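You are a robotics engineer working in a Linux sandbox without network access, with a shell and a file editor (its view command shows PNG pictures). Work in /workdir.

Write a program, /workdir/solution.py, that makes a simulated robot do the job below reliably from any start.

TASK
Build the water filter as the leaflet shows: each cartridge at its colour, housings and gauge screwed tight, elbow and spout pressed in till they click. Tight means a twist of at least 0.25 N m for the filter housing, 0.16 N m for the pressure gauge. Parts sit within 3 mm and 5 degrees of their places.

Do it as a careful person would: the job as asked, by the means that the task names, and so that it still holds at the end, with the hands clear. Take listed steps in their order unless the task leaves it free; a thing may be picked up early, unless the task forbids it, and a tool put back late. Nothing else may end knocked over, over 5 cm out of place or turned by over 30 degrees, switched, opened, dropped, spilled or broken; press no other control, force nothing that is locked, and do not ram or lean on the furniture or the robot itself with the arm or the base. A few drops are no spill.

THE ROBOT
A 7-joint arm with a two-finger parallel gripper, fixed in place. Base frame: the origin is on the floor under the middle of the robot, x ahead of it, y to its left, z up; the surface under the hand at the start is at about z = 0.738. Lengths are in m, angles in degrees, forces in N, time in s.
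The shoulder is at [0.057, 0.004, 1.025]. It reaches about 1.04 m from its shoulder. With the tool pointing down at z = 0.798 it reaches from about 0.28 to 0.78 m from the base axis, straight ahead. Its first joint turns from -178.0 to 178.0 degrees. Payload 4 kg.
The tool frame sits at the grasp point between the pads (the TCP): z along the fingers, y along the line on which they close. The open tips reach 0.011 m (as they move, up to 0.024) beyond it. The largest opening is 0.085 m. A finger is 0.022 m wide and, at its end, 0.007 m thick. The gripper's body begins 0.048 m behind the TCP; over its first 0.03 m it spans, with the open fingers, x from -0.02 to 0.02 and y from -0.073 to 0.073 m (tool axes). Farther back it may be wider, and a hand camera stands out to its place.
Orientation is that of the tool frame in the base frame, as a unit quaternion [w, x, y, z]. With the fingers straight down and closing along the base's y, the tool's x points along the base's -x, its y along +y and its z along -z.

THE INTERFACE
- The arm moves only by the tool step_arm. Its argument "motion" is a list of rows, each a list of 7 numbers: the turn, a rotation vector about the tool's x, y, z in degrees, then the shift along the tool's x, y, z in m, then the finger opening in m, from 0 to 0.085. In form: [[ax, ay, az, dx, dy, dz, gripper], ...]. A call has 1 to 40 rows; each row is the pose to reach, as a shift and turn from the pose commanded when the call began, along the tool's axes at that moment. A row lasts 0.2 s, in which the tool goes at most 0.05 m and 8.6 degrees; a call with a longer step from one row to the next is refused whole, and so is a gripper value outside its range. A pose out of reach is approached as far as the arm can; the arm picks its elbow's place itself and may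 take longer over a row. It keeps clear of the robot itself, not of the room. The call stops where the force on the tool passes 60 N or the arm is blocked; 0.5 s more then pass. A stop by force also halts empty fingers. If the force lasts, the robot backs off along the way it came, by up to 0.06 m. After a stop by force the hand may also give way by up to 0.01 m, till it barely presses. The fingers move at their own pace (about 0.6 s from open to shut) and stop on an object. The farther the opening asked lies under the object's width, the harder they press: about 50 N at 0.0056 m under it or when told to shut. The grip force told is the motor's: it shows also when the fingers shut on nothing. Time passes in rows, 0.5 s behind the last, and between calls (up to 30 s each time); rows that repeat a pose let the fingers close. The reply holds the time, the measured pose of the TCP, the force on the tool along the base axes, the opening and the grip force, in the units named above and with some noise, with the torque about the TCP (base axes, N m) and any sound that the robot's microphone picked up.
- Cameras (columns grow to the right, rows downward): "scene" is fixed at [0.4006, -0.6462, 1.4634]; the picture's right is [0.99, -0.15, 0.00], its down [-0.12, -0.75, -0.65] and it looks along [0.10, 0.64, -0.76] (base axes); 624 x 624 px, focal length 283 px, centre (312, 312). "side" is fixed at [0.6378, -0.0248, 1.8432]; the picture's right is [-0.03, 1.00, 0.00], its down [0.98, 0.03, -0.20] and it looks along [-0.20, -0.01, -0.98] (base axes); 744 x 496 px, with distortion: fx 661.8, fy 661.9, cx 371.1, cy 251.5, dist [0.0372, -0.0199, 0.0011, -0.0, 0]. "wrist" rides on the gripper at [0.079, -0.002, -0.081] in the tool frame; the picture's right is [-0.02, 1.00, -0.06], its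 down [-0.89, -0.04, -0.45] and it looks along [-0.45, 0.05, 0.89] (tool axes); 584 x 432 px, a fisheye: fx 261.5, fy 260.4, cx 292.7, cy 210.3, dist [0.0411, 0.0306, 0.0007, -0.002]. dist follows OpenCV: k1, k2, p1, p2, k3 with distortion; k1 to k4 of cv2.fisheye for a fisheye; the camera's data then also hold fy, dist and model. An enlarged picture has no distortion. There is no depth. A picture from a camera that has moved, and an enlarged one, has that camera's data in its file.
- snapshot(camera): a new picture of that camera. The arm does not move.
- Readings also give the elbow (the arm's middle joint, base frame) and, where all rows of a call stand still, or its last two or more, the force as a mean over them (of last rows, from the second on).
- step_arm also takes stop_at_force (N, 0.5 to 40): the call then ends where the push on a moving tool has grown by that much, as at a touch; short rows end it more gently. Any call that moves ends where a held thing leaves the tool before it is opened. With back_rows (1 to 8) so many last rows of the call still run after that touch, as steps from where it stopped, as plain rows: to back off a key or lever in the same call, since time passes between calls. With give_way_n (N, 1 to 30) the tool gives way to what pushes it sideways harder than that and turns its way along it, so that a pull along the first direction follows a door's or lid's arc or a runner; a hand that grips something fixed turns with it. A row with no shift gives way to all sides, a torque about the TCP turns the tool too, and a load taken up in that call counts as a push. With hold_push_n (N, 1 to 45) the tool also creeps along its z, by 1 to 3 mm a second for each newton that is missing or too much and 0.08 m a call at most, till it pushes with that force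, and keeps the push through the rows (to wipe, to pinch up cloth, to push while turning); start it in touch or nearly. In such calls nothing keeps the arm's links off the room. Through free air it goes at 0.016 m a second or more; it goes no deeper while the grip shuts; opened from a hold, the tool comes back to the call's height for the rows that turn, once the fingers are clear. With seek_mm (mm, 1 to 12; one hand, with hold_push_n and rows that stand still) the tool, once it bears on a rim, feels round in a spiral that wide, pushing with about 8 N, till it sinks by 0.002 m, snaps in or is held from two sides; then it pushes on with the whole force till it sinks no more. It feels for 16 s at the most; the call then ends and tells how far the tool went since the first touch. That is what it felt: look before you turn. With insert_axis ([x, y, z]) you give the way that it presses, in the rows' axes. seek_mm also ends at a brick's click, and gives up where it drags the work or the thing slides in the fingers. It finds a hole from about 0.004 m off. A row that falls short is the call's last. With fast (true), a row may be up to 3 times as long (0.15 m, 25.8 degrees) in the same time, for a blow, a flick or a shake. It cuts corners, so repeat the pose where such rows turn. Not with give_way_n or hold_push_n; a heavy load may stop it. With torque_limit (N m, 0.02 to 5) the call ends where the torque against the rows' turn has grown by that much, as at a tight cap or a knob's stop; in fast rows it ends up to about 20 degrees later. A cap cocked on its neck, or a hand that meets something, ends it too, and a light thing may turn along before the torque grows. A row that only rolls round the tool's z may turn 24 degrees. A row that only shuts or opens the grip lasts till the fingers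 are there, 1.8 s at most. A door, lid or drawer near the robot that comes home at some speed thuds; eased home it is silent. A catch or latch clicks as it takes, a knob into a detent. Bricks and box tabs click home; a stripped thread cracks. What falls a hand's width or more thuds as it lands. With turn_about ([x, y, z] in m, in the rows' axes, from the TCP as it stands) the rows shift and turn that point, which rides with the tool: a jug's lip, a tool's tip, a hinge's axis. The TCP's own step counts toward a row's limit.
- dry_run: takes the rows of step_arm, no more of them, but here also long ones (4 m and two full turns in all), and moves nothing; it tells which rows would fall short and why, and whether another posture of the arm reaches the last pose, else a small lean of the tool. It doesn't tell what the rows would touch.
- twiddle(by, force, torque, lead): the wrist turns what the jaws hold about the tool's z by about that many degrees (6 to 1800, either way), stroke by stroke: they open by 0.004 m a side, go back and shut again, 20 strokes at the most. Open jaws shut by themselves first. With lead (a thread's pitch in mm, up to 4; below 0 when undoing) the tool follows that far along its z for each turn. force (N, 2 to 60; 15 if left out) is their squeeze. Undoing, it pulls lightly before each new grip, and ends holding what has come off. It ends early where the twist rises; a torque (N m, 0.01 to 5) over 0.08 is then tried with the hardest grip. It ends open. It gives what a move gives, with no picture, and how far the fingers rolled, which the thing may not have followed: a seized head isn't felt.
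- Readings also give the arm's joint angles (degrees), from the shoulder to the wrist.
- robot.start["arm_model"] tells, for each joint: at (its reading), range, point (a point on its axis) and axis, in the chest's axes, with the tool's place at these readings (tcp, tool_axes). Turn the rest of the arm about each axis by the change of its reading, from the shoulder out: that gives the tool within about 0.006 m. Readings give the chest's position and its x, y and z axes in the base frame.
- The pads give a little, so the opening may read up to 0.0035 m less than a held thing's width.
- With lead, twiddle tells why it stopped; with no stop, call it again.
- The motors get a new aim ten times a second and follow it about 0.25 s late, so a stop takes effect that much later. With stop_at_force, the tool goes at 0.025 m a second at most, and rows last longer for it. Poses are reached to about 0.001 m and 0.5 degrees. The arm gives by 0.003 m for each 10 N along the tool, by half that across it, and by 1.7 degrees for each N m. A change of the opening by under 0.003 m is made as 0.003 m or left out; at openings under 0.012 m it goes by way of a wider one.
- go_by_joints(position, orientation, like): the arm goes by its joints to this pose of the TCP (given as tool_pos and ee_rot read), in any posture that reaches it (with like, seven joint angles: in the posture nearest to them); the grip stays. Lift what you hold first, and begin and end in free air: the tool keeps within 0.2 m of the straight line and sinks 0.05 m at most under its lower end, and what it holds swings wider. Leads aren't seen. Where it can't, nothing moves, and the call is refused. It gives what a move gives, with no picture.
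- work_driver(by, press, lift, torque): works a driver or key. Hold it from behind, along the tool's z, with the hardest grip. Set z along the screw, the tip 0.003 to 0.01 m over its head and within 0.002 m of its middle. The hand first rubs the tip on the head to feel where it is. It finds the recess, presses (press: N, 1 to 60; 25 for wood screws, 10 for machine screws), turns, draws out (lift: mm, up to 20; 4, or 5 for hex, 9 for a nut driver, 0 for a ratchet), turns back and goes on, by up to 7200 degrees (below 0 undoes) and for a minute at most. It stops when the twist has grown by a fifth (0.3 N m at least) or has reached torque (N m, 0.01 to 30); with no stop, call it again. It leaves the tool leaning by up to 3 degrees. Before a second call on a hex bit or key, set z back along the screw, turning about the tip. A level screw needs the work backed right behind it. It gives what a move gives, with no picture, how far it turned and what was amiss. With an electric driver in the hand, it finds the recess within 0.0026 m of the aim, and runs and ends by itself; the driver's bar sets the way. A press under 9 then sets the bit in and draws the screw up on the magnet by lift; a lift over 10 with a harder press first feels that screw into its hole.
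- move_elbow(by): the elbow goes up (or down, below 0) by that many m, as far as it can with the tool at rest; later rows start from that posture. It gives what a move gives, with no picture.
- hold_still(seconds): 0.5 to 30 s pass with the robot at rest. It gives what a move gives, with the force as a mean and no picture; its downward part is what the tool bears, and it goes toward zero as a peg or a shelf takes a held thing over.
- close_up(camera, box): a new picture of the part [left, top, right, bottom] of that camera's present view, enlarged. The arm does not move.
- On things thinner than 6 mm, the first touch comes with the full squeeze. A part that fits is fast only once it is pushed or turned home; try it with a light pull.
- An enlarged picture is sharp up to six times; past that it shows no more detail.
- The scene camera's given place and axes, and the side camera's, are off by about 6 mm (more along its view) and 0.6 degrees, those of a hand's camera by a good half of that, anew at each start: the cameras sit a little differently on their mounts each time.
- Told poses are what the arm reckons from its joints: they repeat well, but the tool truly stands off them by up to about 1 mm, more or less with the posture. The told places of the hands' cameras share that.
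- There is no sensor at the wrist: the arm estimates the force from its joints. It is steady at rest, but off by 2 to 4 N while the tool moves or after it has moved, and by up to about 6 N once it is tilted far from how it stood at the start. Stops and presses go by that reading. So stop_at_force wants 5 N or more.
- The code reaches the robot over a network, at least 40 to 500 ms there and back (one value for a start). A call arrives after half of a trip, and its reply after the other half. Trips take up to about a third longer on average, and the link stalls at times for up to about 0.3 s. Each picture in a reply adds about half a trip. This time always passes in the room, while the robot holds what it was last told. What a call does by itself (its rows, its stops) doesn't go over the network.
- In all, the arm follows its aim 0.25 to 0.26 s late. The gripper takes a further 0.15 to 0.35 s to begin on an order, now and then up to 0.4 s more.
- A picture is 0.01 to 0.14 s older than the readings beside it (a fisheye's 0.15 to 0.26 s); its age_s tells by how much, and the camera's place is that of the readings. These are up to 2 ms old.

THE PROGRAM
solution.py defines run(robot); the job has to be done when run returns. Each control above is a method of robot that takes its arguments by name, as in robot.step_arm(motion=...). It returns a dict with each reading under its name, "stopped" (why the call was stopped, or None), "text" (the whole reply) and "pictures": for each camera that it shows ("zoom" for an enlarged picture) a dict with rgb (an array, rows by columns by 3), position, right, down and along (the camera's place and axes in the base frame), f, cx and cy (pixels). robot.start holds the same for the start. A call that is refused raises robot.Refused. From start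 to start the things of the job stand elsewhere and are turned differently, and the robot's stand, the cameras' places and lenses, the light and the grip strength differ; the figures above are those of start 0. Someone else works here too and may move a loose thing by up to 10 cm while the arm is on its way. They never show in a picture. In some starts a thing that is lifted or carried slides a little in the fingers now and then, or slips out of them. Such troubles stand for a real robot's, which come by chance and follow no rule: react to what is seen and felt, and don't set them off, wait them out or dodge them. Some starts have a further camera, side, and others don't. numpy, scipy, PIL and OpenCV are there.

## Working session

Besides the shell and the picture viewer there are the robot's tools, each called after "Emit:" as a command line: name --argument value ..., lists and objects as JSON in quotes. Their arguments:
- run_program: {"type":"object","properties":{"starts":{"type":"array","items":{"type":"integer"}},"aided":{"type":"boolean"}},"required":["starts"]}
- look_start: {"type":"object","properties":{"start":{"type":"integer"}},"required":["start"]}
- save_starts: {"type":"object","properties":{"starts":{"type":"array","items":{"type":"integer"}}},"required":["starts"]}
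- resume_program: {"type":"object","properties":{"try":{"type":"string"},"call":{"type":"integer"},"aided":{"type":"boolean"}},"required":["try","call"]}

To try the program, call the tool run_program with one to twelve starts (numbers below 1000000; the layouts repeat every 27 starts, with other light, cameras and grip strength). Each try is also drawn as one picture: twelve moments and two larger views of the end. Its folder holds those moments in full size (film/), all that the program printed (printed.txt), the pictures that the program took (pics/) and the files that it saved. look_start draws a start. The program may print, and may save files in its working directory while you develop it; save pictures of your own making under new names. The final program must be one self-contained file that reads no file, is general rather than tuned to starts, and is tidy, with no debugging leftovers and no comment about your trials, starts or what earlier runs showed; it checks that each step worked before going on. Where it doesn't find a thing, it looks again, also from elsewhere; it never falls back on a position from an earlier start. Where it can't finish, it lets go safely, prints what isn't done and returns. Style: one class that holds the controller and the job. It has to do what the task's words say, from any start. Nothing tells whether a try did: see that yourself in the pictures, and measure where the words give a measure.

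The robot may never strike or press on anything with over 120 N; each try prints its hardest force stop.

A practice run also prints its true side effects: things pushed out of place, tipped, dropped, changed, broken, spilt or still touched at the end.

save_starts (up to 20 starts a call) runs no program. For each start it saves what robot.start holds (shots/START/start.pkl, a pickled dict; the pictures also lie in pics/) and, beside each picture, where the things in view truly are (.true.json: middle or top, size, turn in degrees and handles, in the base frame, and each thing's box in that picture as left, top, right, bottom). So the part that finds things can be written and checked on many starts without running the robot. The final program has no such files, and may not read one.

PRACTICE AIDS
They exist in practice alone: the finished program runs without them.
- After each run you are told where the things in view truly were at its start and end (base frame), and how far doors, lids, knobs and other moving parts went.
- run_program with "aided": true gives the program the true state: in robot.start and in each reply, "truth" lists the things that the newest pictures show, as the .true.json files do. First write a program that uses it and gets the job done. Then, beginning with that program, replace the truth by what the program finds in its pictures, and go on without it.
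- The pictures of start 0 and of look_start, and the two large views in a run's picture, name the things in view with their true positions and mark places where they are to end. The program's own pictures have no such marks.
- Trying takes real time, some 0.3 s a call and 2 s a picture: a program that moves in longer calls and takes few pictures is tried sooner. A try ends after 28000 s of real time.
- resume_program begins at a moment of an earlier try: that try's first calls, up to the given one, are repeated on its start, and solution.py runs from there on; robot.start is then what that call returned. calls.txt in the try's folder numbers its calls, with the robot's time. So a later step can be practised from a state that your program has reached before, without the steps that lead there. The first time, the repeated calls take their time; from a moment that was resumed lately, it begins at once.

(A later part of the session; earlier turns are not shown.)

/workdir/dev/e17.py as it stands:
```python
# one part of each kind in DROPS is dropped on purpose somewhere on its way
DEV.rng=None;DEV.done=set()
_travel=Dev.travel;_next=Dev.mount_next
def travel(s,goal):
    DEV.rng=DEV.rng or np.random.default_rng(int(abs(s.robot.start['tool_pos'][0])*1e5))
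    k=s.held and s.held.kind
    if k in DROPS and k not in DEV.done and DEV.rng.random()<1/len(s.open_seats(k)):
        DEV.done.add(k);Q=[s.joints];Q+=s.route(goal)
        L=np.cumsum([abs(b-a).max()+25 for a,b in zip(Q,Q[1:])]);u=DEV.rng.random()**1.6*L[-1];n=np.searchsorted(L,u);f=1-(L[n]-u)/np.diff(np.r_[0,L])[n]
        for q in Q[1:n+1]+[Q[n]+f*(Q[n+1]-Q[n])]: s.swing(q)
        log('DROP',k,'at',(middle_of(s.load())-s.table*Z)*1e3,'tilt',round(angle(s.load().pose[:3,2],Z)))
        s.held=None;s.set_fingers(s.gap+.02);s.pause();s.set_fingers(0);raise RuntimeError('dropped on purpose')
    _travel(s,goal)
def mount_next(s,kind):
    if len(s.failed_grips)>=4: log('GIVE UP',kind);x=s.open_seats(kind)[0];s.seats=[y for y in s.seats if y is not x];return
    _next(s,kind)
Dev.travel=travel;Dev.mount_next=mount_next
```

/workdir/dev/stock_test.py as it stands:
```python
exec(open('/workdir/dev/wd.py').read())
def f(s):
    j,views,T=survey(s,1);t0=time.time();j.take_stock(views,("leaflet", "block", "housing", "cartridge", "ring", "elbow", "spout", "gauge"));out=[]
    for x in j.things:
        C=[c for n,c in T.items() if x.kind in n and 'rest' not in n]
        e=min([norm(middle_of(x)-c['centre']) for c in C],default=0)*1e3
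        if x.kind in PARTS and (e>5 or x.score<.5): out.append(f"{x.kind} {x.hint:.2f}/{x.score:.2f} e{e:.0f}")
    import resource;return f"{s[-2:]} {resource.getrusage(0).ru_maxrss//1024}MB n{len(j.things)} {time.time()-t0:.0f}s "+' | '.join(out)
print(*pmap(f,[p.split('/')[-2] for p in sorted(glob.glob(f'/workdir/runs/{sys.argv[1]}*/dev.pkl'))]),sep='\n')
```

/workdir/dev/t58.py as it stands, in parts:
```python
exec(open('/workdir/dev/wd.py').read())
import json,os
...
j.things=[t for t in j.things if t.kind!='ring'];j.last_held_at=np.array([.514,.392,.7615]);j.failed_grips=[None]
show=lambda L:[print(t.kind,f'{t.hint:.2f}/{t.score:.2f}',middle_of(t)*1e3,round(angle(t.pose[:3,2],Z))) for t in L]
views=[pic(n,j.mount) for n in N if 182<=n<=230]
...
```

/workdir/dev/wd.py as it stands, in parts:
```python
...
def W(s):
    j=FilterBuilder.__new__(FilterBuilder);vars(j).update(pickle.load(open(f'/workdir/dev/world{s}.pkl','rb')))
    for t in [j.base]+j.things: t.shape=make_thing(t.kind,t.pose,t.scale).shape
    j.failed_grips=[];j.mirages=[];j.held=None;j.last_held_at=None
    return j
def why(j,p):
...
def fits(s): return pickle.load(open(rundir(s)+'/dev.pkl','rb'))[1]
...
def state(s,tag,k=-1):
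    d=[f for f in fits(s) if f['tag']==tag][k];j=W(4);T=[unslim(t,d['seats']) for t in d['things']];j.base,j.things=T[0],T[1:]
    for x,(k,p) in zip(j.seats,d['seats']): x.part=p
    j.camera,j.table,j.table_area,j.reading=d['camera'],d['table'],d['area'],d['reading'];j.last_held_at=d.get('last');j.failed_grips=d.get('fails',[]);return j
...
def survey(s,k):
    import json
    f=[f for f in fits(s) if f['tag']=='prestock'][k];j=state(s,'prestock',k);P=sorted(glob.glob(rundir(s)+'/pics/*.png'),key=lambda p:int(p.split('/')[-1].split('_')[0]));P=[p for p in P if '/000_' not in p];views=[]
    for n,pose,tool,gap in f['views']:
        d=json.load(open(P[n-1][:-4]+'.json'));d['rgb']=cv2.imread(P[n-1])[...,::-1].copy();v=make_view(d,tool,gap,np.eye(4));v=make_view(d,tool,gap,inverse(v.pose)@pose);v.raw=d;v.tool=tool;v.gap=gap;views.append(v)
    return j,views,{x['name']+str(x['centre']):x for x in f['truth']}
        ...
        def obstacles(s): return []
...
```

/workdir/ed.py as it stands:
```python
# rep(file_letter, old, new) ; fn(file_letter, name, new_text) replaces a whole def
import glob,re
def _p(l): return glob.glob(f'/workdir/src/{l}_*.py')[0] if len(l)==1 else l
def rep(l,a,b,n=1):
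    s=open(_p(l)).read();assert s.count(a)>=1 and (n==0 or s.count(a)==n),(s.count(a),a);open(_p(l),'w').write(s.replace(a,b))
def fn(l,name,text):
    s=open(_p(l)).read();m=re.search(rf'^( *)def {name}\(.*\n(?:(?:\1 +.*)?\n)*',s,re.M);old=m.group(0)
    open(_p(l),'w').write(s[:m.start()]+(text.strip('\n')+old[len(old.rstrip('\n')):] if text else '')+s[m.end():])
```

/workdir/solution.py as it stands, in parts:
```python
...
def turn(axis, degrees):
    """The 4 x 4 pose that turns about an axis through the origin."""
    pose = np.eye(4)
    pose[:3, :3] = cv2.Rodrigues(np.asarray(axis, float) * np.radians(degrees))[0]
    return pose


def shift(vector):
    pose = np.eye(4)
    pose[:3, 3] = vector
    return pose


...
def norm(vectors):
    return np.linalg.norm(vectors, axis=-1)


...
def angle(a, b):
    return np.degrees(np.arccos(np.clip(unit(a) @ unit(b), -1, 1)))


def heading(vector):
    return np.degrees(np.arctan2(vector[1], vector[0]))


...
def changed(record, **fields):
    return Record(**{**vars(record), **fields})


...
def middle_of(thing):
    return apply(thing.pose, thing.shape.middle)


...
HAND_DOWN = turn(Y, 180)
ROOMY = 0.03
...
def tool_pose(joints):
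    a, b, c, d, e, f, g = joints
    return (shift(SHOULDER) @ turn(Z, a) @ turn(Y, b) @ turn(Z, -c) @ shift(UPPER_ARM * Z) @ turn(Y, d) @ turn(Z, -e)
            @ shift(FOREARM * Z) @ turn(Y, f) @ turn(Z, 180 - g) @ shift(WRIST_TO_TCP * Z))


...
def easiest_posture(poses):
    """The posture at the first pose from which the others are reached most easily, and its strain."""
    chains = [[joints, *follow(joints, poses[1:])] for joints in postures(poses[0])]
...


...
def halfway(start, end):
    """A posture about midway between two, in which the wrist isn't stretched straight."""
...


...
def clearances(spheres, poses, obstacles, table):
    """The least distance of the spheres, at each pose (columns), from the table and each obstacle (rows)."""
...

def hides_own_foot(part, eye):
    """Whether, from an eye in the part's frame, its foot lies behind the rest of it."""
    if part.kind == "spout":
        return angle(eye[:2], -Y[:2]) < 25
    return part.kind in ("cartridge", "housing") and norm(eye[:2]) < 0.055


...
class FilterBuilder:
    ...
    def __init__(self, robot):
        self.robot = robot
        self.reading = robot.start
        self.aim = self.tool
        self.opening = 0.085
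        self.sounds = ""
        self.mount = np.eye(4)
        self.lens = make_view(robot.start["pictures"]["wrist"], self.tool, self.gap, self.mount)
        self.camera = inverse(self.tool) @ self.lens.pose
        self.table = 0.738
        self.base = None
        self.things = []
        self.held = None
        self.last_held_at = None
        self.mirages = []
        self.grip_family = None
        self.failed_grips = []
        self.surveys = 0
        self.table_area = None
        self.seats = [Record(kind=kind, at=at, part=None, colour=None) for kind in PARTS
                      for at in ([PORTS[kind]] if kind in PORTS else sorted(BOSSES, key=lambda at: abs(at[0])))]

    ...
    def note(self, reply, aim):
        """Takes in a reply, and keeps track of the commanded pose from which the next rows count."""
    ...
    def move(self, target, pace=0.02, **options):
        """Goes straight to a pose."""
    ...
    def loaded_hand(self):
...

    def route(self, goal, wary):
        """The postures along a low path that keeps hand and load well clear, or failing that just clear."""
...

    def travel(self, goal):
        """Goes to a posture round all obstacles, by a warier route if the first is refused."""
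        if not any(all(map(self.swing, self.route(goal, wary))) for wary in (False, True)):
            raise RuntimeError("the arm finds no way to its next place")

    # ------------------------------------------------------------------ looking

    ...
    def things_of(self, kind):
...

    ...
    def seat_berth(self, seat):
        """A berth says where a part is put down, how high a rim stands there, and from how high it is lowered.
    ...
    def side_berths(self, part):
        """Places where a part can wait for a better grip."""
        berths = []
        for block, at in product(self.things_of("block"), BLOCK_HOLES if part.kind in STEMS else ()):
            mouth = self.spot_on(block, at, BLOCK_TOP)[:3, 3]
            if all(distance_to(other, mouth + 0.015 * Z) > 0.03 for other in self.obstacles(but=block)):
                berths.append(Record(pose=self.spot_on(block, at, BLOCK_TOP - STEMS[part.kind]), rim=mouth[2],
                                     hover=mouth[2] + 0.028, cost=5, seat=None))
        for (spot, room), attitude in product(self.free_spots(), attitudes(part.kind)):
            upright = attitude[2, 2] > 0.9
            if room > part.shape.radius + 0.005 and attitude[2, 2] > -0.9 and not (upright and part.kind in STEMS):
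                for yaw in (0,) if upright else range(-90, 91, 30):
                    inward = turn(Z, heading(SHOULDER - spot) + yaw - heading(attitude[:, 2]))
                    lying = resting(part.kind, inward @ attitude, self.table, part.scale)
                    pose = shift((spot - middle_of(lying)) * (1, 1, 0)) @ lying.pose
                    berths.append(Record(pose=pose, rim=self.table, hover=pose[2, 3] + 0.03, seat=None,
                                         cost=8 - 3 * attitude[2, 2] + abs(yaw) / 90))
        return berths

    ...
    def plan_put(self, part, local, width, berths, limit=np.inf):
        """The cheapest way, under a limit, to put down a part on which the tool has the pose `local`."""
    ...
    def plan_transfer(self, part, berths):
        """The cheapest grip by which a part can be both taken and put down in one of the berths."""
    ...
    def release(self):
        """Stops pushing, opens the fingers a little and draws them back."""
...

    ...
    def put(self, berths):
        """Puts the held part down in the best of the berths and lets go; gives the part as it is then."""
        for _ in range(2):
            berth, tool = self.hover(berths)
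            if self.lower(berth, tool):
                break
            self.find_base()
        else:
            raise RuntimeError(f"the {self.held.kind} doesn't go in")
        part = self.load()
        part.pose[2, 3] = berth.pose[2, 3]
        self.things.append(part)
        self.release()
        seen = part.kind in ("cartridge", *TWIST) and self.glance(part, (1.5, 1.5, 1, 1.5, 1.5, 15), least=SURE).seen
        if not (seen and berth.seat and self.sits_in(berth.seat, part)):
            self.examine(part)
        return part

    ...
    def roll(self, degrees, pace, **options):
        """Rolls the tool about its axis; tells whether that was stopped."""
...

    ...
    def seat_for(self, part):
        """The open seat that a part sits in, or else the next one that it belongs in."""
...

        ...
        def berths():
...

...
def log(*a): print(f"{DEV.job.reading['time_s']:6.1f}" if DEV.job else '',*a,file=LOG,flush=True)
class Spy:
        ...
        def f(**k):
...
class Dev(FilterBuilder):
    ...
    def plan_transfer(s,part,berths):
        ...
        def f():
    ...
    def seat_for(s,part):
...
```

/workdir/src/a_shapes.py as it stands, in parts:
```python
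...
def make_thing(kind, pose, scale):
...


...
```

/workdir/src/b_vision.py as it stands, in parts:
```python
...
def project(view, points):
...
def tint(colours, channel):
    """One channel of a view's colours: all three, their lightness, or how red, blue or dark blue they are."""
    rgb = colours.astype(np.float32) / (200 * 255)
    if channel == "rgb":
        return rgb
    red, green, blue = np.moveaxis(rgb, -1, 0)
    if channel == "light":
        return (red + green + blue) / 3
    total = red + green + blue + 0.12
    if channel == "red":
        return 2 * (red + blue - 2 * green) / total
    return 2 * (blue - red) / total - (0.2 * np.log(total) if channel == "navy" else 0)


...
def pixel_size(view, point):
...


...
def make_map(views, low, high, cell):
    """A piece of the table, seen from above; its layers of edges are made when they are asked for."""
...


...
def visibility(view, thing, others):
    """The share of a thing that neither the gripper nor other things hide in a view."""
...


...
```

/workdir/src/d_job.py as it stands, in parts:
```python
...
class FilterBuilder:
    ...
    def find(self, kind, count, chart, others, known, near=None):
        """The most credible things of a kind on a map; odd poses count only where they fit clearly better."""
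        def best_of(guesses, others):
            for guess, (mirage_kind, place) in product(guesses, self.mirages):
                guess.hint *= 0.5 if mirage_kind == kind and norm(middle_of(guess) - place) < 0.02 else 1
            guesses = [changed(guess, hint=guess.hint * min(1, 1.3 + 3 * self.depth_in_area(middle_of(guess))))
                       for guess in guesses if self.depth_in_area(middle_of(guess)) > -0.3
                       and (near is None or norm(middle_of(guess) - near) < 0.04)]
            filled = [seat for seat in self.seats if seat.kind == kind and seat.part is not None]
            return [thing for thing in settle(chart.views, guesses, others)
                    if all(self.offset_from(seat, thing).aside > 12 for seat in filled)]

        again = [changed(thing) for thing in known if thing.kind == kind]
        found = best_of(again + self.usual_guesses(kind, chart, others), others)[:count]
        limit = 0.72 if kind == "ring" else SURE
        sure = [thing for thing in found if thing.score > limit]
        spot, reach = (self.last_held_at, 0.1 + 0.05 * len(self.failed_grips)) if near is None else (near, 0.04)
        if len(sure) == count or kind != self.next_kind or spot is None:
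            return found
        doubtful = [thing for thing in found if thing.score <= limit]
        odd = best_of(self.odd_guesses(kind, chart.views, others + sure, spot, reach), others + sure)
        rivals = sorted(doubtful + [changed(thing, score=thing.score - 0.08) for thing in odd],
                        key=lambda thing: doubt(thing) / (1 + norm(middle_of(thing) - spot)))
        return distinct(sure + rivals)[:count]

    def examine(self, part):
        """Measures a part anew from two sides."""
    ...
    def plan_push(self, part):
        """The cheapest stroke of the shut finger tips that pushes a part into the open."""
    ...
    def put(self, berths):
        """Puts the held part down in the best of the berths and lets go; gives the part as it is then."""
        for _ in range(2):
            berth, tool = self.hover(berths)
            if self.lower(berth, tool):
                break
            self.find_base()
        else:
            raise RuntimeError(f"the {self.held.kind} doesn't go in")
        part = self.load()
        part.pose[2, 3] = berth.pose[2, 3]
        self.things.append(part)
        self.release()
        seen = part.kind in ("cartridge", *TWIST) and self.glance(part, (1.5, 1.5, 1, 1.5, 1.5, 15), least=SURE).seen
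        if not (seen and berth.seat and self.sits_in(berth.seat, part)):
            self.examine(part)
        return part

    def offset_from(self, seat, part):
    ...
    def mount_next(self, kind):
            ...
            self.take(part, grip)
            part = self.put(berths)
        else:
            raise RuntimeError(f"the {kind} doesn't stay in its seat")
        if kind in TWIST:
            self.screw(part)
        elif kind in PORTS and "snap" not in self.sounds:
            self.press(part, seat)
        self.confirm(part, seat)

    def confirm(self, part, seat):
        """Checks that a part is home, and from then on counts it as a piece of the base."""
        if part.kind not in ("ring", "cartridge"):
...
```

```bash
cd /workdir && cat > /tmp/e.py <<'EOF'
from ed import *
rep('c','''def hides_own_foot''','''def regrip_strain(part):
    """How awkward it is to come at a lying part slantwise over its head."""
    over = shift(middle_of(part)) @ turn(Z, heading(part.pose[:, 2])) @ turn(Y, 45) @ shift(0.08 * Z) @ HAND_DOWN
    return min(3, *(easiest_posture([over @ turn(Z, roll)])[1] for roll in (0, 180)))


def hides_own_foot''')
rep('d','"""Places where a part can wait for a better grip."""','"""Places where a part can wait for a better grip; they cost more with every wait, most where it was before."""')
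rep('d','''                    berths.append(Record(pose=pose, rim=self.table, hover=pose[2, 3] + 0.03, seat=None,
                                         cost=8 - 3 * attitude[2, 2] + abs(yaw) / 90))
''','''                    effort = 0 if upright else abs(yaw) / 180 + regrip_strain(changed(lying, pose=pose))
                    berths.append(Record(pose=pose, rim=self.table, hover=pose[2, 3] + 0.03, seat=None,
                                         cost=8 - 3 * attitude[2, 2] + effort))
        for berth, pose in product(berths, self.waits):
            alike = norm((berth.pose - pose)[:3, 3]) < 0.06 and angle(berth.pose[:3, 2], pose[:3, 2]) < 20
            berth.cost += 1 + 3 * alike
''')
rep('d','''        self.failed_grips = []
        self.surveys''','''        self.failed_grips = []
        self.waits = []
        self.surveys''')
rep('d','''        self.things.append(part)
        self.release()
''','''        self.things.append(part)
        self.waits = [] if berth.seat else [*self.waits, berth.pose]
        self.release()
''')
fn('d','swing','''
    def swing(self, joints, halvings=4):
        """Goes to a posture by the joints; what is refused is cut in halves, and the smallest pieces are gone straight."""
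        pose = tool_pose(joints)
        orientation = np.roll(Rotation.from_matrix(pose[:3, :3]).as_quat(), 1).tolist()
        try:
            reply = self.robot.go_by_joints(position=pose[:3, 3].tolist(), orientation=orientation, like=joints.tolist())
        except self.robot.Refused:
            if not halvings:
                return self.move(pose)
            self.swing(halfway(self.joints, joints), halvings - 1)
            return self.swing(joints, halvings - 1)
        self.note(reply, pose)
        if reply["stopped"]:
            raise RuntimeError(f"a move was stopped: {reply['stopped']}")
''')
fn('d','travel','''
    def travel(self, goal):
        """Goes to a posture round all obstacles."""
        for joints in self.route(goal):
            self.swing(joints)
''')
rep('dev/wd.py','j.failed_grips=[];j.mirages=[]','j.failed_grips=[];j.waits=[];j.mirages=[]')
EOF
PYTHONPATH=. python /tmp/e.py
cat > /tmp/t.py <<'EOF'
exec(open('/workdir/dev/wd.py').read())
np.set_printoptions(precision=1)
s='028_start60';K=[k for k,f in enumerate([f for f in fits(s) if f['tag']=='next']) if abs(f['t']-1624.1)<1][0]
j=state(s,'next',K);p=j.things_of('elbow')[0];seat=j.seat_for(p)
for _ in range(3):
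    B=[j.seat_berth(seat),*j.side_berths(p)];g=j.plan_transfer(p,B);b=j.plan_put(p,g.local,g.width,B).berth
    print(g.family,round(g.cost,1),bool(b.seat),b.pose[:3,3]*1e3,round(b.cost,1),np.array([x.cost for x in B[:18]]))
    if b.seat: break
    p.pose=b.pose;j.waits.append(b.pose)
EOF
./py /tmp/t.py
cat > dev/e18.py <<'EOF'
# with a ring in hand, go through wrist flips that were refused before
_take=Dev.take
def take(s,part,grip):
    _take(s,part,grip)
    if getattr(DEV,'flipped',0): return
    DEV.flipped=1
    for a,b in [([28,21,0,115,-102,-8,-50],[14,28,0,99,-69,17,-33]),([-49,25,0,123,81,-9,-55],[-29,35,0,90,55,25,-37]),([-20,29,0,115,96,-19,19],[10,24,0,107,77,18,52]),([17,27,0,113,-99,-21,18],[8,27,0,105,-79,15,-9]),([0,20,0,100,-100,-40,60],[10,20,0,95,-70,50,-30]),([0,20,0,100,95,40,-60],[-10,20,0,95,80,-50,30])]:
        a,b=np.array(a,float),np.array(b,float)
        if clearances(s.loaded_hand(),[tool_pose(q) for q in np.linspace(a,b,12)],s.obstacles(),s.table).min()<ROOMY: log('FLIP skipped');continue
        s.travel(a);log('FLIP from',s.joints,a);s.swing(b);log('FLIP done',s.joints,b)
Dev.take=take
EOF
./mk dev 'MAXSET=8;STOP="cartridge";DROPS=("ring",)' && cat dev/e17.py dev/e18.py >> solution.py
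```

```text
(8, 180) 9.0 False [626.  -82.6 751.5] 8.6 [ 0.   5.   5.   8.7  8.7 11.2 11.  11.2  8.7  8.7  8.7  8.7 11.2 11.  11.2  8.7  8.7  8.7]
(5, 180) 5.3 True [735.2  47.5 784.5] 0 [ 0.   6.   6.   9.7  9.7 12.2 12.  12.2  9.7  9.7  9.7  9.7 12.2 12.  12.2  9.7  9.7 12.5]
```

Emit:
run_program --starts '[58,67,57,61,55,56]' --aided true

```text
start 58: the program ran to its end; ended at 503 s after 281 calls; force stops 0; side effects: none; picture: runs/029_start58/film.png
truly, at the start (base frame, m): filter base middle [0.492, 0.217, 0.761], turned -67.0 degrees; sealing ring middle [0.401, 0.517, 0.75], turned 70.0 degrees; white cartridge middle [0.363, 0.609, 0.781], turned 87.0 degrees; sealing ring middle [0.493, 0.479, 0.75], turned -134.0 degrees; black cartridge middle [0.59, 0.594, 0.781], turned 144.0 degrees; sealing ring middle [0.579, 0.448, 0.75], turned -131.0 degrees; orange cartridge middle [0.505, 0.565, 0.781], turned -44.0 degrees; filter housing middle [0.368, 0.093, 0.759], turned 84.0 degrees; filter housing middle [0.513, -0.028, 0.759], turned -14.0 degrees; filter housing middle [0.703, 0.07, 0.759], turned -19.0 degrees; pressure gauge middle [0.532, -0.114, 0.75], turned 26.0 degrees; inlet elbow middle [0.439, -0.075, 0.738], turned 59.0 degrees; swan-neck spout middle [0.627, -0.22, 0.819], turned -7.0 degrees; fitting block middle [0.545, -0.179, 0.744], turned -97.0 degrees
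truly, at the end (base frame, m): filter base middle [0.492, 0.217, 0.761], turned -67.0 degrees; sealing ring middle [0.564, 0.138, 0.767], turned -4.0 degrees; white cartridge middle [0.363, 0.609, 0.781], turned 87.0 degrees; sealing ring middle [0.524, 0.232, 0.767], turned -151.0 degrees; black cartridge middle [0.59, 0.594, 0.781], turned 144.0 degrees; sealing ring middle [0.484, 0.325, 0.767], turned -148.0 degrees; orange cartridge middle [0.505, 0.565, 0.781], turned -44.0 degrees; filter housing middle [0.368, 0.093, 0.759], turned 84.0 degrees; filter housing middle [0.513, -0.028, 0.759], turned -14.0 degrees; filter housing middle [0.703, 0.07, 0.759], turned -19.0 degrees; pressure gauge middle [0.532, -0.114, 0.75], turned 26.0 degrees; inlet elbow middle [0.439, -0.075, 0.738], turned 59.0 degrees; swan-neck spout middle [0.627, -0.22, 0.819], turned -7.0 degrees; fitting block middle [0.545, -0.179, 0.744], turned -97.0 degrees; leaflet middle [0.868, 0.239, 0.863], turned -83.0 degrees; seal rest middle [0.503, 0.477, 0.739], turned -110.0 degrees
Setback: dropped on purpose
stop

start 67: the program ran to its end; ended at 656 s after 355 calls; force stops 0; side effects: none; picture: runs/029_start67/film.png
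truly, at the start (base frame, m): filter base middle [0.564, 0.079, 0.765], turned -4.0 degrees; sealing ring middle [0.572, 0.259, 0.754], turned 80.0 degrees; white cartridge middle [0.414, -0.224, 0.785], turned 119.0 degrees; sealing ring middle [0.663, 0.247, 0.754], turned 97.0 degrees; black cartridge middle [0.504, 0.278, 0.785], turned 142.0 degrees; sealing ring middle [0.753, 0.228, 0.754], turned 80.0 degrees; orange cartridge middle [0.573, 0.364, 0.785], turned -62.0 degrees; filter housing middle [0.404, -0.115, 0.763], turned 17.0 degrees; filter housing middle [0.701, 0.397, 0.8], turned -90.0 degrees; filter housing middle [0.654, -0.152, 0.763], turned 126.0 degrees; pressure gauge middle [0.493, -0.321, 0.769], turned 150.0 degrees; inlet elbow middle [0.388, -0.303, 0.743], turned 144.0 degrees; swan-neck spout middle [0.581, -0.333, 0.821], turned 13.0 degrees; seal rest middle [0.666, 0.243, 0.744], turned -100.0 degrees; leaflet middle [0.876, -0.063, 0.868], turned -102.0 degrees; fitting block middle [0.493, -0.321, 0.749], turned -77.0 degrees
truly, at the end (base frame, m): filter base middle [0.564, 0.079, 0.765], turned -4.0 degrees; sealing ring middle [0.567, 0.112, 0.771], turned 68.0 degrees; white cartridge middle [0.414, -0.224, 0.785], turned 119.0 degrees; sealing ring middle [0.664, 0.105, 0.771], turned -125.0 degrees; black cartridge middle [0.504, 0.278, 0.785], turned 142.0 degrees; sealing ring middle [0.469, 0.12, 0.771], turned 8.0 degrees; orange cartridge middle [0.573, 0.364, 0.785], turned -62.0 degrees; filter housing middle [0.404, -0.115, 0.763], turned 17.0 degrees; filter housing middle [0.701, 0.397, 0.8], turned -90.0 degrees; filter housing middle [0.654, -0.152, 0.763], turned 126.0 degrees; pressure gauge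 middle [0.493, -0.321, 0.769], turned 150.0 degrees; inlet elbow middle [0.388, -0.303, 0.743], turned 144.0 degrees; swan-neck spout middle [0.581, -0.333, 0.821], turned 13.0 degrees; seal rest middle [0.667, 0.243, 0.744], turned -100.0 degrees; leaflet middle [0.876, -0.063, 0.868], turned -102.0 degrees
Setback: the ring slipped out of the fingers
Setback: the ring has moved
Setback: the ring slipped out of the fingers
stop

start 57: the program ran to its end; ended at 760 s after 460 calls; force stops 0; side effects: none; picture: runs/029_start57/film.png
truly, at the start (base frame, m): filter base middle [0.487, 0.219, 0.768], turned 140.0 degrees; sealing ring middle [0.357, 0.471, 0.754], turned -89.0 degrees; white cartridge middle [0.47, 0.585, 0.79], turned -81.0 degrees; sealing ring middle [0.447, 0.472, 0.754], turned 117.0 degrees; black cartridge middle [0.641, 0.568, 0.79], turned -19.0 degrees; sealing ring middle [0.531, 0.479, 0.754], turned 86.0 degrees; orange cartridge middle [0.36, 0.577, 0.79], turned 178.0 degrees; filter housing middle [0.491, -0.008, 0.766], turned 112.0 degrees; filter housing middle [0.647, 0.018, 0.766], turned 89.0 degrees; filter housing middle [0.899, 0.052, 0.766], turned 24.0 degrees; pressure gauge middle [0.598, -0.202, 0.757], turned -173.0 degrees; inlet elbow middle [0.53, -0.222, 0.744], turned 69.0 degrees; swan-neck spout middle [0.689, -0.158, 0.83], turned 6.0 degrees; seal rest middle [0.445, 0.473, 0.744], turned -88.0 degrees
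truly, at the end (base frame, m): filter base middle [0.487, 0.219, 0.768], turned 140.0 degrees; sealing ring middle [0.546, 0.121, 0.775], turned -140.0 degrees; white cartridge middle [0.47, 0.585, 0.79], turned -81.0 degrees; sealing ring middle [0.661, 0.534, 0.764], turned 48.0 degrees; black cartridge middle [0.641, 0.568, 0.79], turned -19.0 degrees; sealing ring middle [0.463, 0.19, 0.775], turned 65.0 degrees; orange cartridge middle [0.36, 0.577, 0.79], turned 178.0 degrees; filter housing middle [0.491, -0.008, 0.766], turned 112.0 degrees; filter housing middle [0.647, 0.018, 0.766], turned 89.0 degrees; filter housing middle [0.899, 0.052, 0.766], turned 24.0 degrees; pressure gauge middle [0.598, -0.202, 0.757], turned -173.0 degrees; inlet elbow middle [0.53, -0.222, 0.744], turned 69.0 degrees; swan-neck spout middle [0.689, -0.158, 0.83], turned 6.0 degrees; fitting block middle [0.595, -0.135, 0.751], turned -84.0 degrees
Setback: dropped on purpose
Setback: the ring can't be gripped where it lies
Setback: the ring isn't where it was seen
Setback: the ring can't be gripped where it lies
Setback: the ring can't be gripped where it lies
stop

start 61: the program ran to its end; ended at 451 s after 267 calls; force stops 0; side effects: none; picture: runs/029_start61/film.png
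truly, at the start (base frame, m): filter base middle [0.531, 0.115, 0.777], turned -5.0 degrees; sealing ring middle [0.406, 0.35, 0.763], turned 78.0 degrees; white cartridge middle [0.607, 0.449, 0.799], turned 93.0 degrees; sealing ring middle [0.501, 0.335, 0.763], turned 81.0 degrees; black cartridge middle [0.771, 0.368, 0.799], turned -164.0 degrees; sealing ring middle [0.587, 0.315, 0.763], turned -101.0 degrees; orange cartridge middle [0.409, 0.467, 0.799], turned 14.0 degrees; filter housing middle [0.395, -0.029, 0.775], turned 25.0 degrees; filter housing middle [0.435, -0.122, 0.775], turned -170.0 degrees; filter housing middle [0.617, -0.153, 0.775], turned 79.0 degrees; pressure gauge middle [0.473, -0.337, 0.766], turned -158.0 degrees; inlet elbow middle [0.302, -0.184, 0.753], turned -28.0 degrees; swan-neck spout middle [0.554, -0.309, 0.838], turned 1.0 degrees; seal rest middle [0.497, 0.332, 0.753], turned -100.0 degrees
truly, at the end (base frame, m): filter base middle [0.531, 0.115, 0.777], turned -5.0 degrees; sealing ring middle [0.429, 0.161, 0.784], turned 58.0 degrees; white cartridge middle [0.607, 0.449, 0.799], turned 93.0 degrees; sealing ring middle [0.534, 0.153, 0.784], turned 71.0 degrees; black cartridge middle [0.771, 0.368, 0.799], turned -164.0 degrees; sealing ring middle [0.64, 0.143, 0.784], turned 139.0 degrees; orange cartridge middle [0.409, 0.467, 0.799], turned 14.0 degrees; filter housing middle [0.395, -0.029, 0.775], turned 25.0 degrees; filter housing middle [0.435, -0.122, 0.775], turned -170.0 degrees; filter housing middle [0.617, -0.153, 0.775], turned 79.0 degrees; pressure gauge middle [0.473, -0.337, 0.766], turned -158.0 degrees; inlet elbow middle [0.302, -0.184, 0.753], turned -28.0 degrees; swan-neck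 spout middle [0.554, -0.309, 0.838], turned 1.0 degrees; seal rest middle [0.498, 0.333, 0.753], turned -99.0 degrees; leaflet middle [0.829, 0.07, 0.878], turned -103.0 degrees
Setback: dropped on purpose
stop

start 55: the program ran to its end; ended at 407 s after 222 calls; force stops 0; side effects: none; picture: runs/029_start55/film.png
truly, at the start (base frame, m): filter base middle [0.535, 0.103, 0.77], turned 28.0 degrees; sealing ring middle [0.339, 0.303, 0.758], turned 102.0 degrees; white cartridge middle [0.478, 0.562, 0.792], turned -19.0 degrees; sealing ring middle [0.431, 0.322, 0.758], turned 101.0 degrees; black cartridge middle [0.385, 0.474, 0.792], turned -91.0 degrees; sealing ring middle [0.528, 0.34, 0.758], turned 102.0 degrees; orange cartridge middle [0.393, 0.414, 0.792], turned 167.0 degrees; filter housing middle [0.375, -0.147, 0.768], turned -166.0 degrees; filter housing middle [0.509, -0.099, 0.768], turned -111.0 degrees; filter housing middle [0.675, -0.095, 0.768], turned 160.0 degrees; pressure gauge middle [0.562, -0.361, 0.76], turned -114.0 degrees; inlet elbow middle [0.482, -0.261, 0.747], turned -113.0 degrees; swan-neck spout middle [0.682, -0.305, 0.83], turned -12.0 degrees; seal rest middle [0.431, 0.322, 0.748], turned -79.0 degrees
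truly, at the end (base frame, m): filter base middle [0.535, 0.103, 0.77], turned 28.0 degrees; sealing ring middle [0.609, 0.184, 0.777], turned 69.0 degrees; white cartridge middle [0.478, 0.562, 0.792], turned -19.0 degrees; sealing ring middle [0.426, 0.086, 0.777], turned 79.0 degrees; black cartridge middle [0.385, 0.474, 0.792], turned -91.0 degrees; sealing ring middle [0.518, 0.136, 0.777], turned 71.0 degrees; orange cartridge middle [0.393, 0.414, 0.792], turned 167.0 degrees; filter housing middle [0.375, -0.147, 0.768], turned -166.0 degrees; filter housing middle [0.509, -0.099, 0.768], turned -111.0 degrees; filter housing middle [0.675, -0.095, 0.768], turned 160.0 degrees; pressure gauge middle [0.562, -0.361, 0.76], turned -114.0 degrees; inlet elbow middle [0.482, -0.261, 0.747], turned -113.0 degrees; swan-neck spout middle [0.682, -0.305, 0.83], turned -12.0 degrees; seal rest middle [0.438, 0.316, 0.748], turned -79.0 degrees; leaflet middle [0.845, 0.237, 0.872], turned -89.0 degrees; fitting block middle [0.601, -0.256, 0.753], turned -102.0 degrees
Setback: dropped on purpose
stop

start 56: the program ran to its end; ended at 460 s after 229 calls; force stops 0; side effects: none; picture: runs/029_start56/film.png
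truly, at the start (base frame, m): filter base middle [0.499, 0.12, 0.77], turned -8.0 degrees; sealing ring middle [0.433, 0.255, 0.76], turned 107.0 degrees; white cartridge middle [0.667, 0.394, 0.79], turned 97.0 degrees; sealing ring middle [0.506, 0.285, 0.76], turned 109.0 degrees; black cartridge middle [0.435, 0.439, 0.79], turned -152.0 degrees; sealing ring middle [0.592, 0.321, 0.76], turned 107.0 degrees; orange cartridge middle [0.737, 0.375, 0.79], turned 38.0 degrees; filter housing middle [0.376, -0.043, 0.768], turned -69.0 degrees; filter housing middle [0.505, -0.07, 0.768], turned 118.0 degrees; filter housing middle [0.681, -0.097, 0.768], turned -57.0 degrees; pressure gauge middle [0.463, -0.219, 0.76], turned -8.0 degrees; inlet elbow middle [0.341, -0.188, 0.748], turned 106.0 degrees; swan-neck spout middle [0.537, -0.326, 0.825], turned -13.0 degrees; fitting block middle [0.464, -0.279, 0.754], turned -103.0 degrees
truly, at the end (base frame, m): filter base middle [0.499, 0.12, 0.77], turned -8.0 degrees; sealing ring middle [0.408, 0.167, 0.776], turned 89.0 degrees; white cartridge middle [0.667, 0.394, 0.79], turned 97.0 degrees; sealing ring middle [0.599, 0.141, 0.776], turned -35.0 degrees; black cartridge middle [0.435, 0.439, 0.79], turned -152.0 degrees; sealing ring middle [0.503, 0.155, 0.776], turned 105.0 degrees; orange cartridge middle [0.737, 0.375, 0.79], turned 38.0 degrees; filter housing middle [0.376, -0.043, 0.768], turned -69.0 degrees; filter housing middle [0.505, -0.07, 0.768], turned 118.0 degrees; filter housing middle [0.681, -0.097, 0.768], turned -57.0 degrees; pressure gauge middle [0.463, -0.219, 0.76], turned -8.0 degrees; inlet elbow middle [0.341, -0.188, 0.748], turned 106.0 degrees; swan-neck spout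 middle [0.537, -0.326, 0.825], turned -13.0 degrees; seal rest middle [0.508, 0.291, 0.75], turned -72.0 degrees; leaflet middle [0.888, 0.087, 0.874], turned -93.0 degrees
Setback: dropped on purpose
stop
```

```bash
cd /workdir; awk '/FLIP from/,/FLIP done/' runs/029_start55/log.txt | cut -c1-150 | sed 's/it found no way there; nothing moved//; s/ p \[.*//' | head -70; for s in 58 67 57 61 56; do grep "FLIP done" runs/029_start$s/log.txt | wc -l; done; grep -v "^ *[0-9.]*  *\.\(step\|go_b\)" runs/029_start57/log.txt | awk '/DROP/,0' | cut -c1-200
```

```text
6
0
0
5
1
 166.3 DROP ring at [630.8 278.7 233.3] tilt 45
 169.9 SETBACK RuntimeError: dropped on purpose < f mount_next mount_next mount_next take travel
 232.3  ODD ring [596.6 285.1 766.6] 0.15 3s
 232.3 stock 39s rest:0.60/0.00@[444 473 745]t0 leaf:0.43/0.88@[841 383 874]t0 bloc:0.68/0.64@[ 594 -135  749]t0 hous:0.53/0.76@[897  51 764]t90 hous:0.63/0.60@[646  17 766]t91 hous:0.55/0.59@[490  -8
 232.3 == next ring
 232.3  plan ring 1 2.5 ((0, 180), 0) 1.1s
 232.3  plan ring 1 2.6 ((0, 180), 0) 1.2s
 232.3  plan ring 1 inf  0.0s
 270.6   #4 exam ring sc 0.86 moved [ 0.4 -0.1  0.4] [ 1.2 -0.7  1.3] err [-0.4 -0.4 -0.1] tilt 1.0/0
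 270.6  plan ring 4 2.5 ((0, 180), 0) 1.0s
 276.8   #6 refit ring sc 0.89 moved [ 0.3  0.4 -0.3] [0.1 0.0 0.1] err [-0.1 -0.0 -0.4] tilt 1.1/0
 286.2   #7 load ring sc 0.82 moved [ 0.2  0.6 -0.4] [1.1 0.1 0.7] err [ 0.1  0.1 -0.0] tilt 1.7/0
 292.5   #8 refit base sc 0.73 moved [ 0.1 -0.1  0.1] [-0.0 -0.0  0.0] err [ 0.0 -0.3  0.3] tilt 0.0/0 yaw 140.2/140.0
 294.0   #9 load ring sc 0.80 moved [-0.3 -0.2 -0.4] [-0.1  0.3 -0.4] err [-0.6  0.1 -0.6] tilt 0.3/1
 311.0   #10 exam ring sc 0.83 moved [-0.3  0.5 -0.2] [-0.0 -2.1  0.3] err [-0.6  0.4 -0.3] tilt 2.3/0
 311.0 CONFIRM ring (0, 35) {'aside': 0.7, 'above': -0.2, 'lean': 2.3, 'turn': -0.0} True
 311.0 == next ring
 311.0  plan ring 1 2.4 ((0, 0), 0) 1.2s
 311.0  plan ring 1 inf  0.0s
 321.3   #12 exam ring sc 0.89 moved [ 3.1 -0.5 -0.1] [1.2 0.3 3.0] err [-0.7 -0.3 -0.7] tilt 0.4/0
 321.3  plan ring 4 2.4 ((0, 0), 0) 1.2s
 328.7   #14 refit ring sc 0.90 moved [-0.1 -0.2 -0.1] [ 0.0 -0.0 -0.0] err [-0.8 -0.5 -0.8] tilt 0.5/0
 337.8   #15 load ring sc 0.84 moved [ 0.3 -0.1 -0.1] [-0.1 -0.2  0.0] err [-0.2 -0.5 -0.4] tilt 0.7/0
 343.6   #16 refit base sc 0.73 moved [-0.1 -0.7  0.3] [-0.0  0.0  0.0] err [-0.0 -0.9  0.6] tilt 0.0/0 yaw 140.3/140.0
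 345.2   #17 load ring sc 0.80 moved [-0.3 -0.0 -0.1] [-0.0  0.1  0.5] err [-1.1 -0.3 -0.6] tilt 0.2/1
 361.4   #18 exam ring sc 0.80 moved [ 0.4 -0.2 -1.1] [   2.7   -3.5 -171.8] err [-0.8  0.3 -1.0] tilt 2.8/0
 361.4 CONFIRM ring (-100, 35) {'aside': 0.3, 'above': -1.1, 'lean': 2.8, 'turn': -0.0} True
 361.4 == next ring
 370.1  ODD ring [647.1  62.2 764.6] 0.04 1s
 370.1   #20 exam ring sc 0.45 moved [ 3.3 -0.1  9.6] [ 0.5  3.6 -2.2] err [104.3 -58.9  -0.8] tilt 89.5/0
 370.1  plan ring 4 inf  0.1s
 370.1 SETBACK RuntimeError: the ring can't be gripped where it lies < f mount_next mount_next mount_next push_clear
 431.6  ODD ring [547.5  94.5 766.6] 0.15 3s
 431.6 stock 36s rest:0.60/0.00@[444 473 745]t0 leaf:0.43/0.87@[841 383 874]t0 bloc:0.68/0.53@[ 594 -135  749]t0 hous:0.53/0.72@[898  51 764]t90 hous:0.55/0.61@[491  -8 766]t90 hous:0.59/0.56@[646  17
 431.6 == next ring
 470.1  ODD ring [647.0  63.3 778.8] 0.04 1s
 470.1   #22 NOTFOUND ring sc 0.32 moved [0.0 0.0 0.0] [-0.0  0.0 -0.0] err [101.0 -57.7   3.8] tilt 90.8/0
 470.1 SETBACK RuntimeError: the ring isn't where it was seen < f mount_next mount_next mount_next examine examine
 537.6  ODD ring [547.5  94.5 766.6] 0.2 5s
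 537.6 stock 43s rest:0.60/0.00@[444 473 745]t0 leaf:0.43/0.87@[841 383 874]t0 bloc:0.68/0.63@[ 594 -135  749]t0 hous:0.53/0.74@[897  52 764]t90 hous:0.59/0.60@[646  17 766]t91 hous:0.55/0.59@[491  -8
 537.6 == next ring
 576.7  ODD ring [515.8 -63.9 768.8] 0.04 1s
 576.7   #24 exam ring sc 0.53 moved [-1.7  0.3 -0.7] [ 0.5  0.6 -3.7] err [ -32.0 -184.6   -6.9] tilt 72.9/0
 576.7  plan ring 4 inf  0.1s
 576.7 SETBACK RuntimeError: the ring can't be gripped where it lies < f mount_next mount_next mount_next push_clear
 643.3  ODD ring [547.5  94.5 766.6] 0.25 6s
 643.3 stock 44s rest:0.60/0.00@[444 473 745]t0 leaf:0.43/0.90@[841 383 873]t0 bloc:0.68/0.60@[ 594 -134  749]t0 hous:0.53/0.73@[897  51 765]t90 hous:0.55/0.61@[491  -8 766]t90 hous:0.59/0.56@[646  16
 643.3 == next ring
 685.2  ODD ring [842.9  27.7 766.9] 0.04 1s
 685.2   #26 exam ring sc 0.46 moved [ 0.6  0.3 -0.0] [ 4.6 -0.4 -0.5] err [297.5 -93.0  -8.1] tilt 73.0/0
 685.2  plan ring 4 inf  0.4s
 685.2 SETBACK RuntimeError: the ring can't be gripped where it lies < f mount_next mount_next mount_next push_clear
 760.0  ODD ring [547.5  94.5 766.6] 0.3 9s
 760.0 stock 48s rest:0.60/0.00@[444 473 745]t0 leaf:0.43/0.90@[841 383 873]t0 bloc:0.68/0.60@[ 594 -135  749]t0 hous:0.52/0.73@[897  52 765]t90 hous:0.62/0.60@[646  17 766]t90 hous:0.55/0.62@[491  -8
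 760.0 GIVE UP ring
 760.0 end cpu 282
```

```bash
cd /workdir && awk '/FLIP from/,/FLIP done/' runs/029_start58/log.txt | cut -c1-150 | sed 's/it found no way there; nothing moved//; s/ p \[.*//' | head -70
cat > /tmp/t.py <<'EOF'
exec(open('/workdir/dev/wd.py').read())
np.set_printoptions(precision=1)
j,views,T=survey('029_start57',4)
r=make_thing('ring',shift((.661,.534,.764))@turn(Y,80),j.base.scale)
V=sorted(views,key=lambda v:-visibility(v,r,[])/pixel_size(v,middle_of(r)))[:6]
ims=[]
for v in V:
    c=project(v,middle_of(r));h=.07/pixel_size(v,middle_of(r));o=c-h;k=220/(2*h);ims.append(cv2.warpAffine(v.raw['rgb'],np.array([[k,0,-o[0]*k],[0,k,-o[1]*k]]),(220,220),flags=cv2.INTER_CUBIC))
cv2.imwrite('/tmp/a.png',np.vstack([np.hstack(ims[:3]),np.hstack(ims[3:])])[...,::-1])
EOF
./py /tmp/t.py
```

```text
 169.9 FLIP from [  25.5   21.1   -3.1  114.8 -101.2   -9.0  -50.1] [  28.0   21.0    0.0  115.0 -102.0   -8.0  -50.0]
 169.9    REFUSED go_by_joints  [ 14.0  28.0   0.0  99.0 -69.0  17.0 -33.0]
 172.6     .go_b [ 19  25   0 104 -81   9 -38] 
 174.0     .go_b [ 13  28   0  99 -70  17 -31] 
 174.0 FLIP done [ 13.9  28.0   0.1  99.2 -70.4  17.1 -31.5] [ 14.0  28.0   0.0  99.0 -69.0  17.0 -33.0]
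 187.6 FLIP from [-48.6  25.0   0.9 123.0  81.1  -9.7 -55.3] [-49.0  25.0   0.0 123.0  81.0  -9.0 -55.0]
 187.6    REFUSED go_by_joints  [-29.0  35.0   0.0  90.0  55.0  25.0 -37.0]
 189.6     .go_b [-36  31   0 101  62  13 -41] 
 191.8     .go_b [-30  35  -1  90  56  25 -37] 
 191.8 FLIP done [-30.1  35.0  -1.3  90.0  56.1  25.3 -37.4] [-29.0  35.0   0.0  90.0  55.0  25.0 -37.0]
 200.8 FLIP from [-20.6  29.0  -0.8 115.1  95.7 -18.5  19.4] [-20.0  29.0   0.0 115.0  96.0 -19.0  19.0]
 200.8    REFUSED go_by_joints  [ 10.0  24.0   0.0 107.0  77.0  18.0  52.0]
 202.4     .go_b [-10  27   0 112  91  -6  28] 
 204.4     .go_b [  9  24  -1 106  76  18  52] 
 204.4 FLIP done [  9.1  24.0  -1.2 106.7  76.5  18.7  52.7] [ 10.0  24.0   0.0 107.0  77.0  18.0  52.0]
 217.7 FLIP from [ 17.0  27.0   0.3 113.1 -98.7 -20.7  17.8] [ 17.0  27.0   0.0 113.0 -99.0 -21.0  18.0]
 217.7    REFUSED go_by_joints  [  8.0  27.0   0.0 105.0 -79.0  15.0  -9.0]
 219.3     .go_b [ 13  27   0 110 -93  -7   9] 
 221.3     .go_b [  7  27   0 104 -78  15  -9] 
 221.3 FLIP done [  7.8  27.0   0.0 104.9 -78.4  15.1  -9.4] [  8.0  27.0   0.0 105.0 -79.0  15.0  -9.0]
 228.3 FLIP from [  0.3  20.0   0.6 100.1 -99.9 -39.7  59.7] [   0.0   20.0    0.0  100.0 -100.0  -40.0   60.0]
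 228.3    REFUSED go_by_joints  [ 10.0  20.0   0.0  95.0 -70.0  50.0 -30.0]
 228.3    REFUSED go_by_joints  [  6.6  20.0   0.2  96.8 -80.5  18.6   1.4]
 230.5     .go_b [  2  20   0  99 -92 -19  39] 
 230.5    REFUSED go_by_joints  [  6.6  20.0   0.2  96.8 -80.5  18.6   1.4]
 232.1     .go_b [  3  20   0  98 -85  -6  22] 
 234.3     .go_b [  5  20   0  96 -80  18   1] 
 236.7     .go_b [  9  20  -1  94 -69  50 -30] 
 236.7 FLIP done [  9.2  20.2  -1.0  94.8 -69.6  50.0 -30.0] [ 10.0  20.0   0.0  95.0 -70.0  50.0 -30.0]
 246.7 FLIP from [  1.0  20.0   1.3  99.8  94.4  39.6 -59.5] [  0.0  20.0   0.0 100.0  95.0  40.0 -60.0]
 246.7    REFUSED go_by_joints  [-10.0  20.0   0.0  95.0  80.0 -50.0  30.0]
 246.7    REFUSED go_by_joints  [ -6.2  20.0   0.5  96.7  85.0 -18.6  -1.3]
 248.8     .go_b [ -1  20   1  98  91  19 -39] 
 248.8    REFUSED go_by_joints  [ -6.2  20.0   0.5  96.7  85.0 -18.6  -1.3]
 250.4     .go_b [ -4  20   0  97  90   6 -26] 
 252.5     .go_b [ -8  20  -1  96  86 -18  -2] 
 254.8     .go_b [-10  20  -1  94  80 -49  29] 
 254.8 FLIP done [-10.9  20.1  -1.1  94.8  80.5 -49.6  29.9] [-10.0  20.0   0.0  95.0  80.0 -50.0  30.0]
```

View /tmp/a.png

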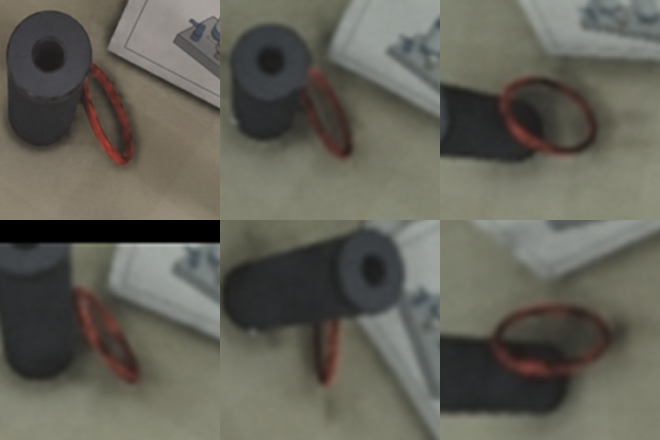

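```bash
cd /workdir && cat > /tmp/e.py <<'EOF'
from ed import *
rep('b','return 2 * (red + blue - 2 * green) / total','return 2 * np.minimum(red + blue - 2 * green, 2 * (red - green).clip(0)) / total')
rep('d','0.1 + 0.05 * len(self.failed_grips))','0.08 + 0.08 * len(self.failed_grips))')
rep('d','''        self.examine(part)
        seat = self.seat_for(part)
''','''        self.examine(part)
        seat, earlier_loss = self.seat_for(part), self.last_held_at
''')
rep('d','''        self.confirm(part, seat)

    def confirm''','''        self.confirm(part, seat)
        self.last_held_at = earlier_loss

    def confirm''')
EOF
PYTHONPATH=. python /tmp/e.py
cat > /tmp/t.py <<'EOF'
exec(open('/workdir/dev/wd.py').read())
np.set_printoptions(precision=1)
show=lambda L:[print(t.kind,f'{t.hint:.2f}/{t.score:.2f}',middle_of(t)*1e3,round(angle(t.pose[:3,2],Z))) for t in L]
for k in (3,4,5):
    j,views,T=survey('029_start57',k);j.last_held_at=np.array([.5966,.2851,.7666]);j.things=[t for t in j.things if t.kind!='ring']
    t=time.time();f=j.find('ring',1,make_map(views,(.05,-.7),(1.15,.95),.003),j.obstacles(),[]);print(k,len(j.failed_grips),round(time.time()-t));show(f)
p=f[0];j.things.append(p);why(j,p);g=j.plan_push(p);print(g.cost,g.cost<np.inf and g.shift*1e3)
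EOF
./py /tmp/t.py;./py dev/stock_test.py 027
```

```text
3 1 7
ring 0.14/0.24 [649.9 548.1 738.7] 1
4 2 11
ring 0.42/0.47 [653.7 534.2 786.1] 87
5 3 13
ring 0.49/0.43 [660.3 533.7 763.1] 63
ring at [660 533 763] r 0.8 tilt 63 axis rel -69 low -1.5 [('leaflet', 17), ('cartridge', 0)]
   0 24 reach 0 ok 0 []
   1 30 reach 0 ok 0 []
   2 20 reach 0 ok 0 []
-3.5874999999971355 [-95.5 -95.5   0. ]
28 211MB n15 29s 
29 211MB n15 27s ring 0.60/0.49 e1 | gauge 0.38/0.30 e5
35 218MB n15 27s ring 0.58/0.48 e1 | ring 0.60/0.47 e0 | ring 0.60/0.46 e1 | spout 0.60/0.50 e3
37 213MB n15 28s 
48 218MB n15 25s ring 0.59/0.46 e3
51 213MB n15 25s gauge 0.53/0.49 e1
52 218MB n15 25s 
53 214MB n15 27s 
```

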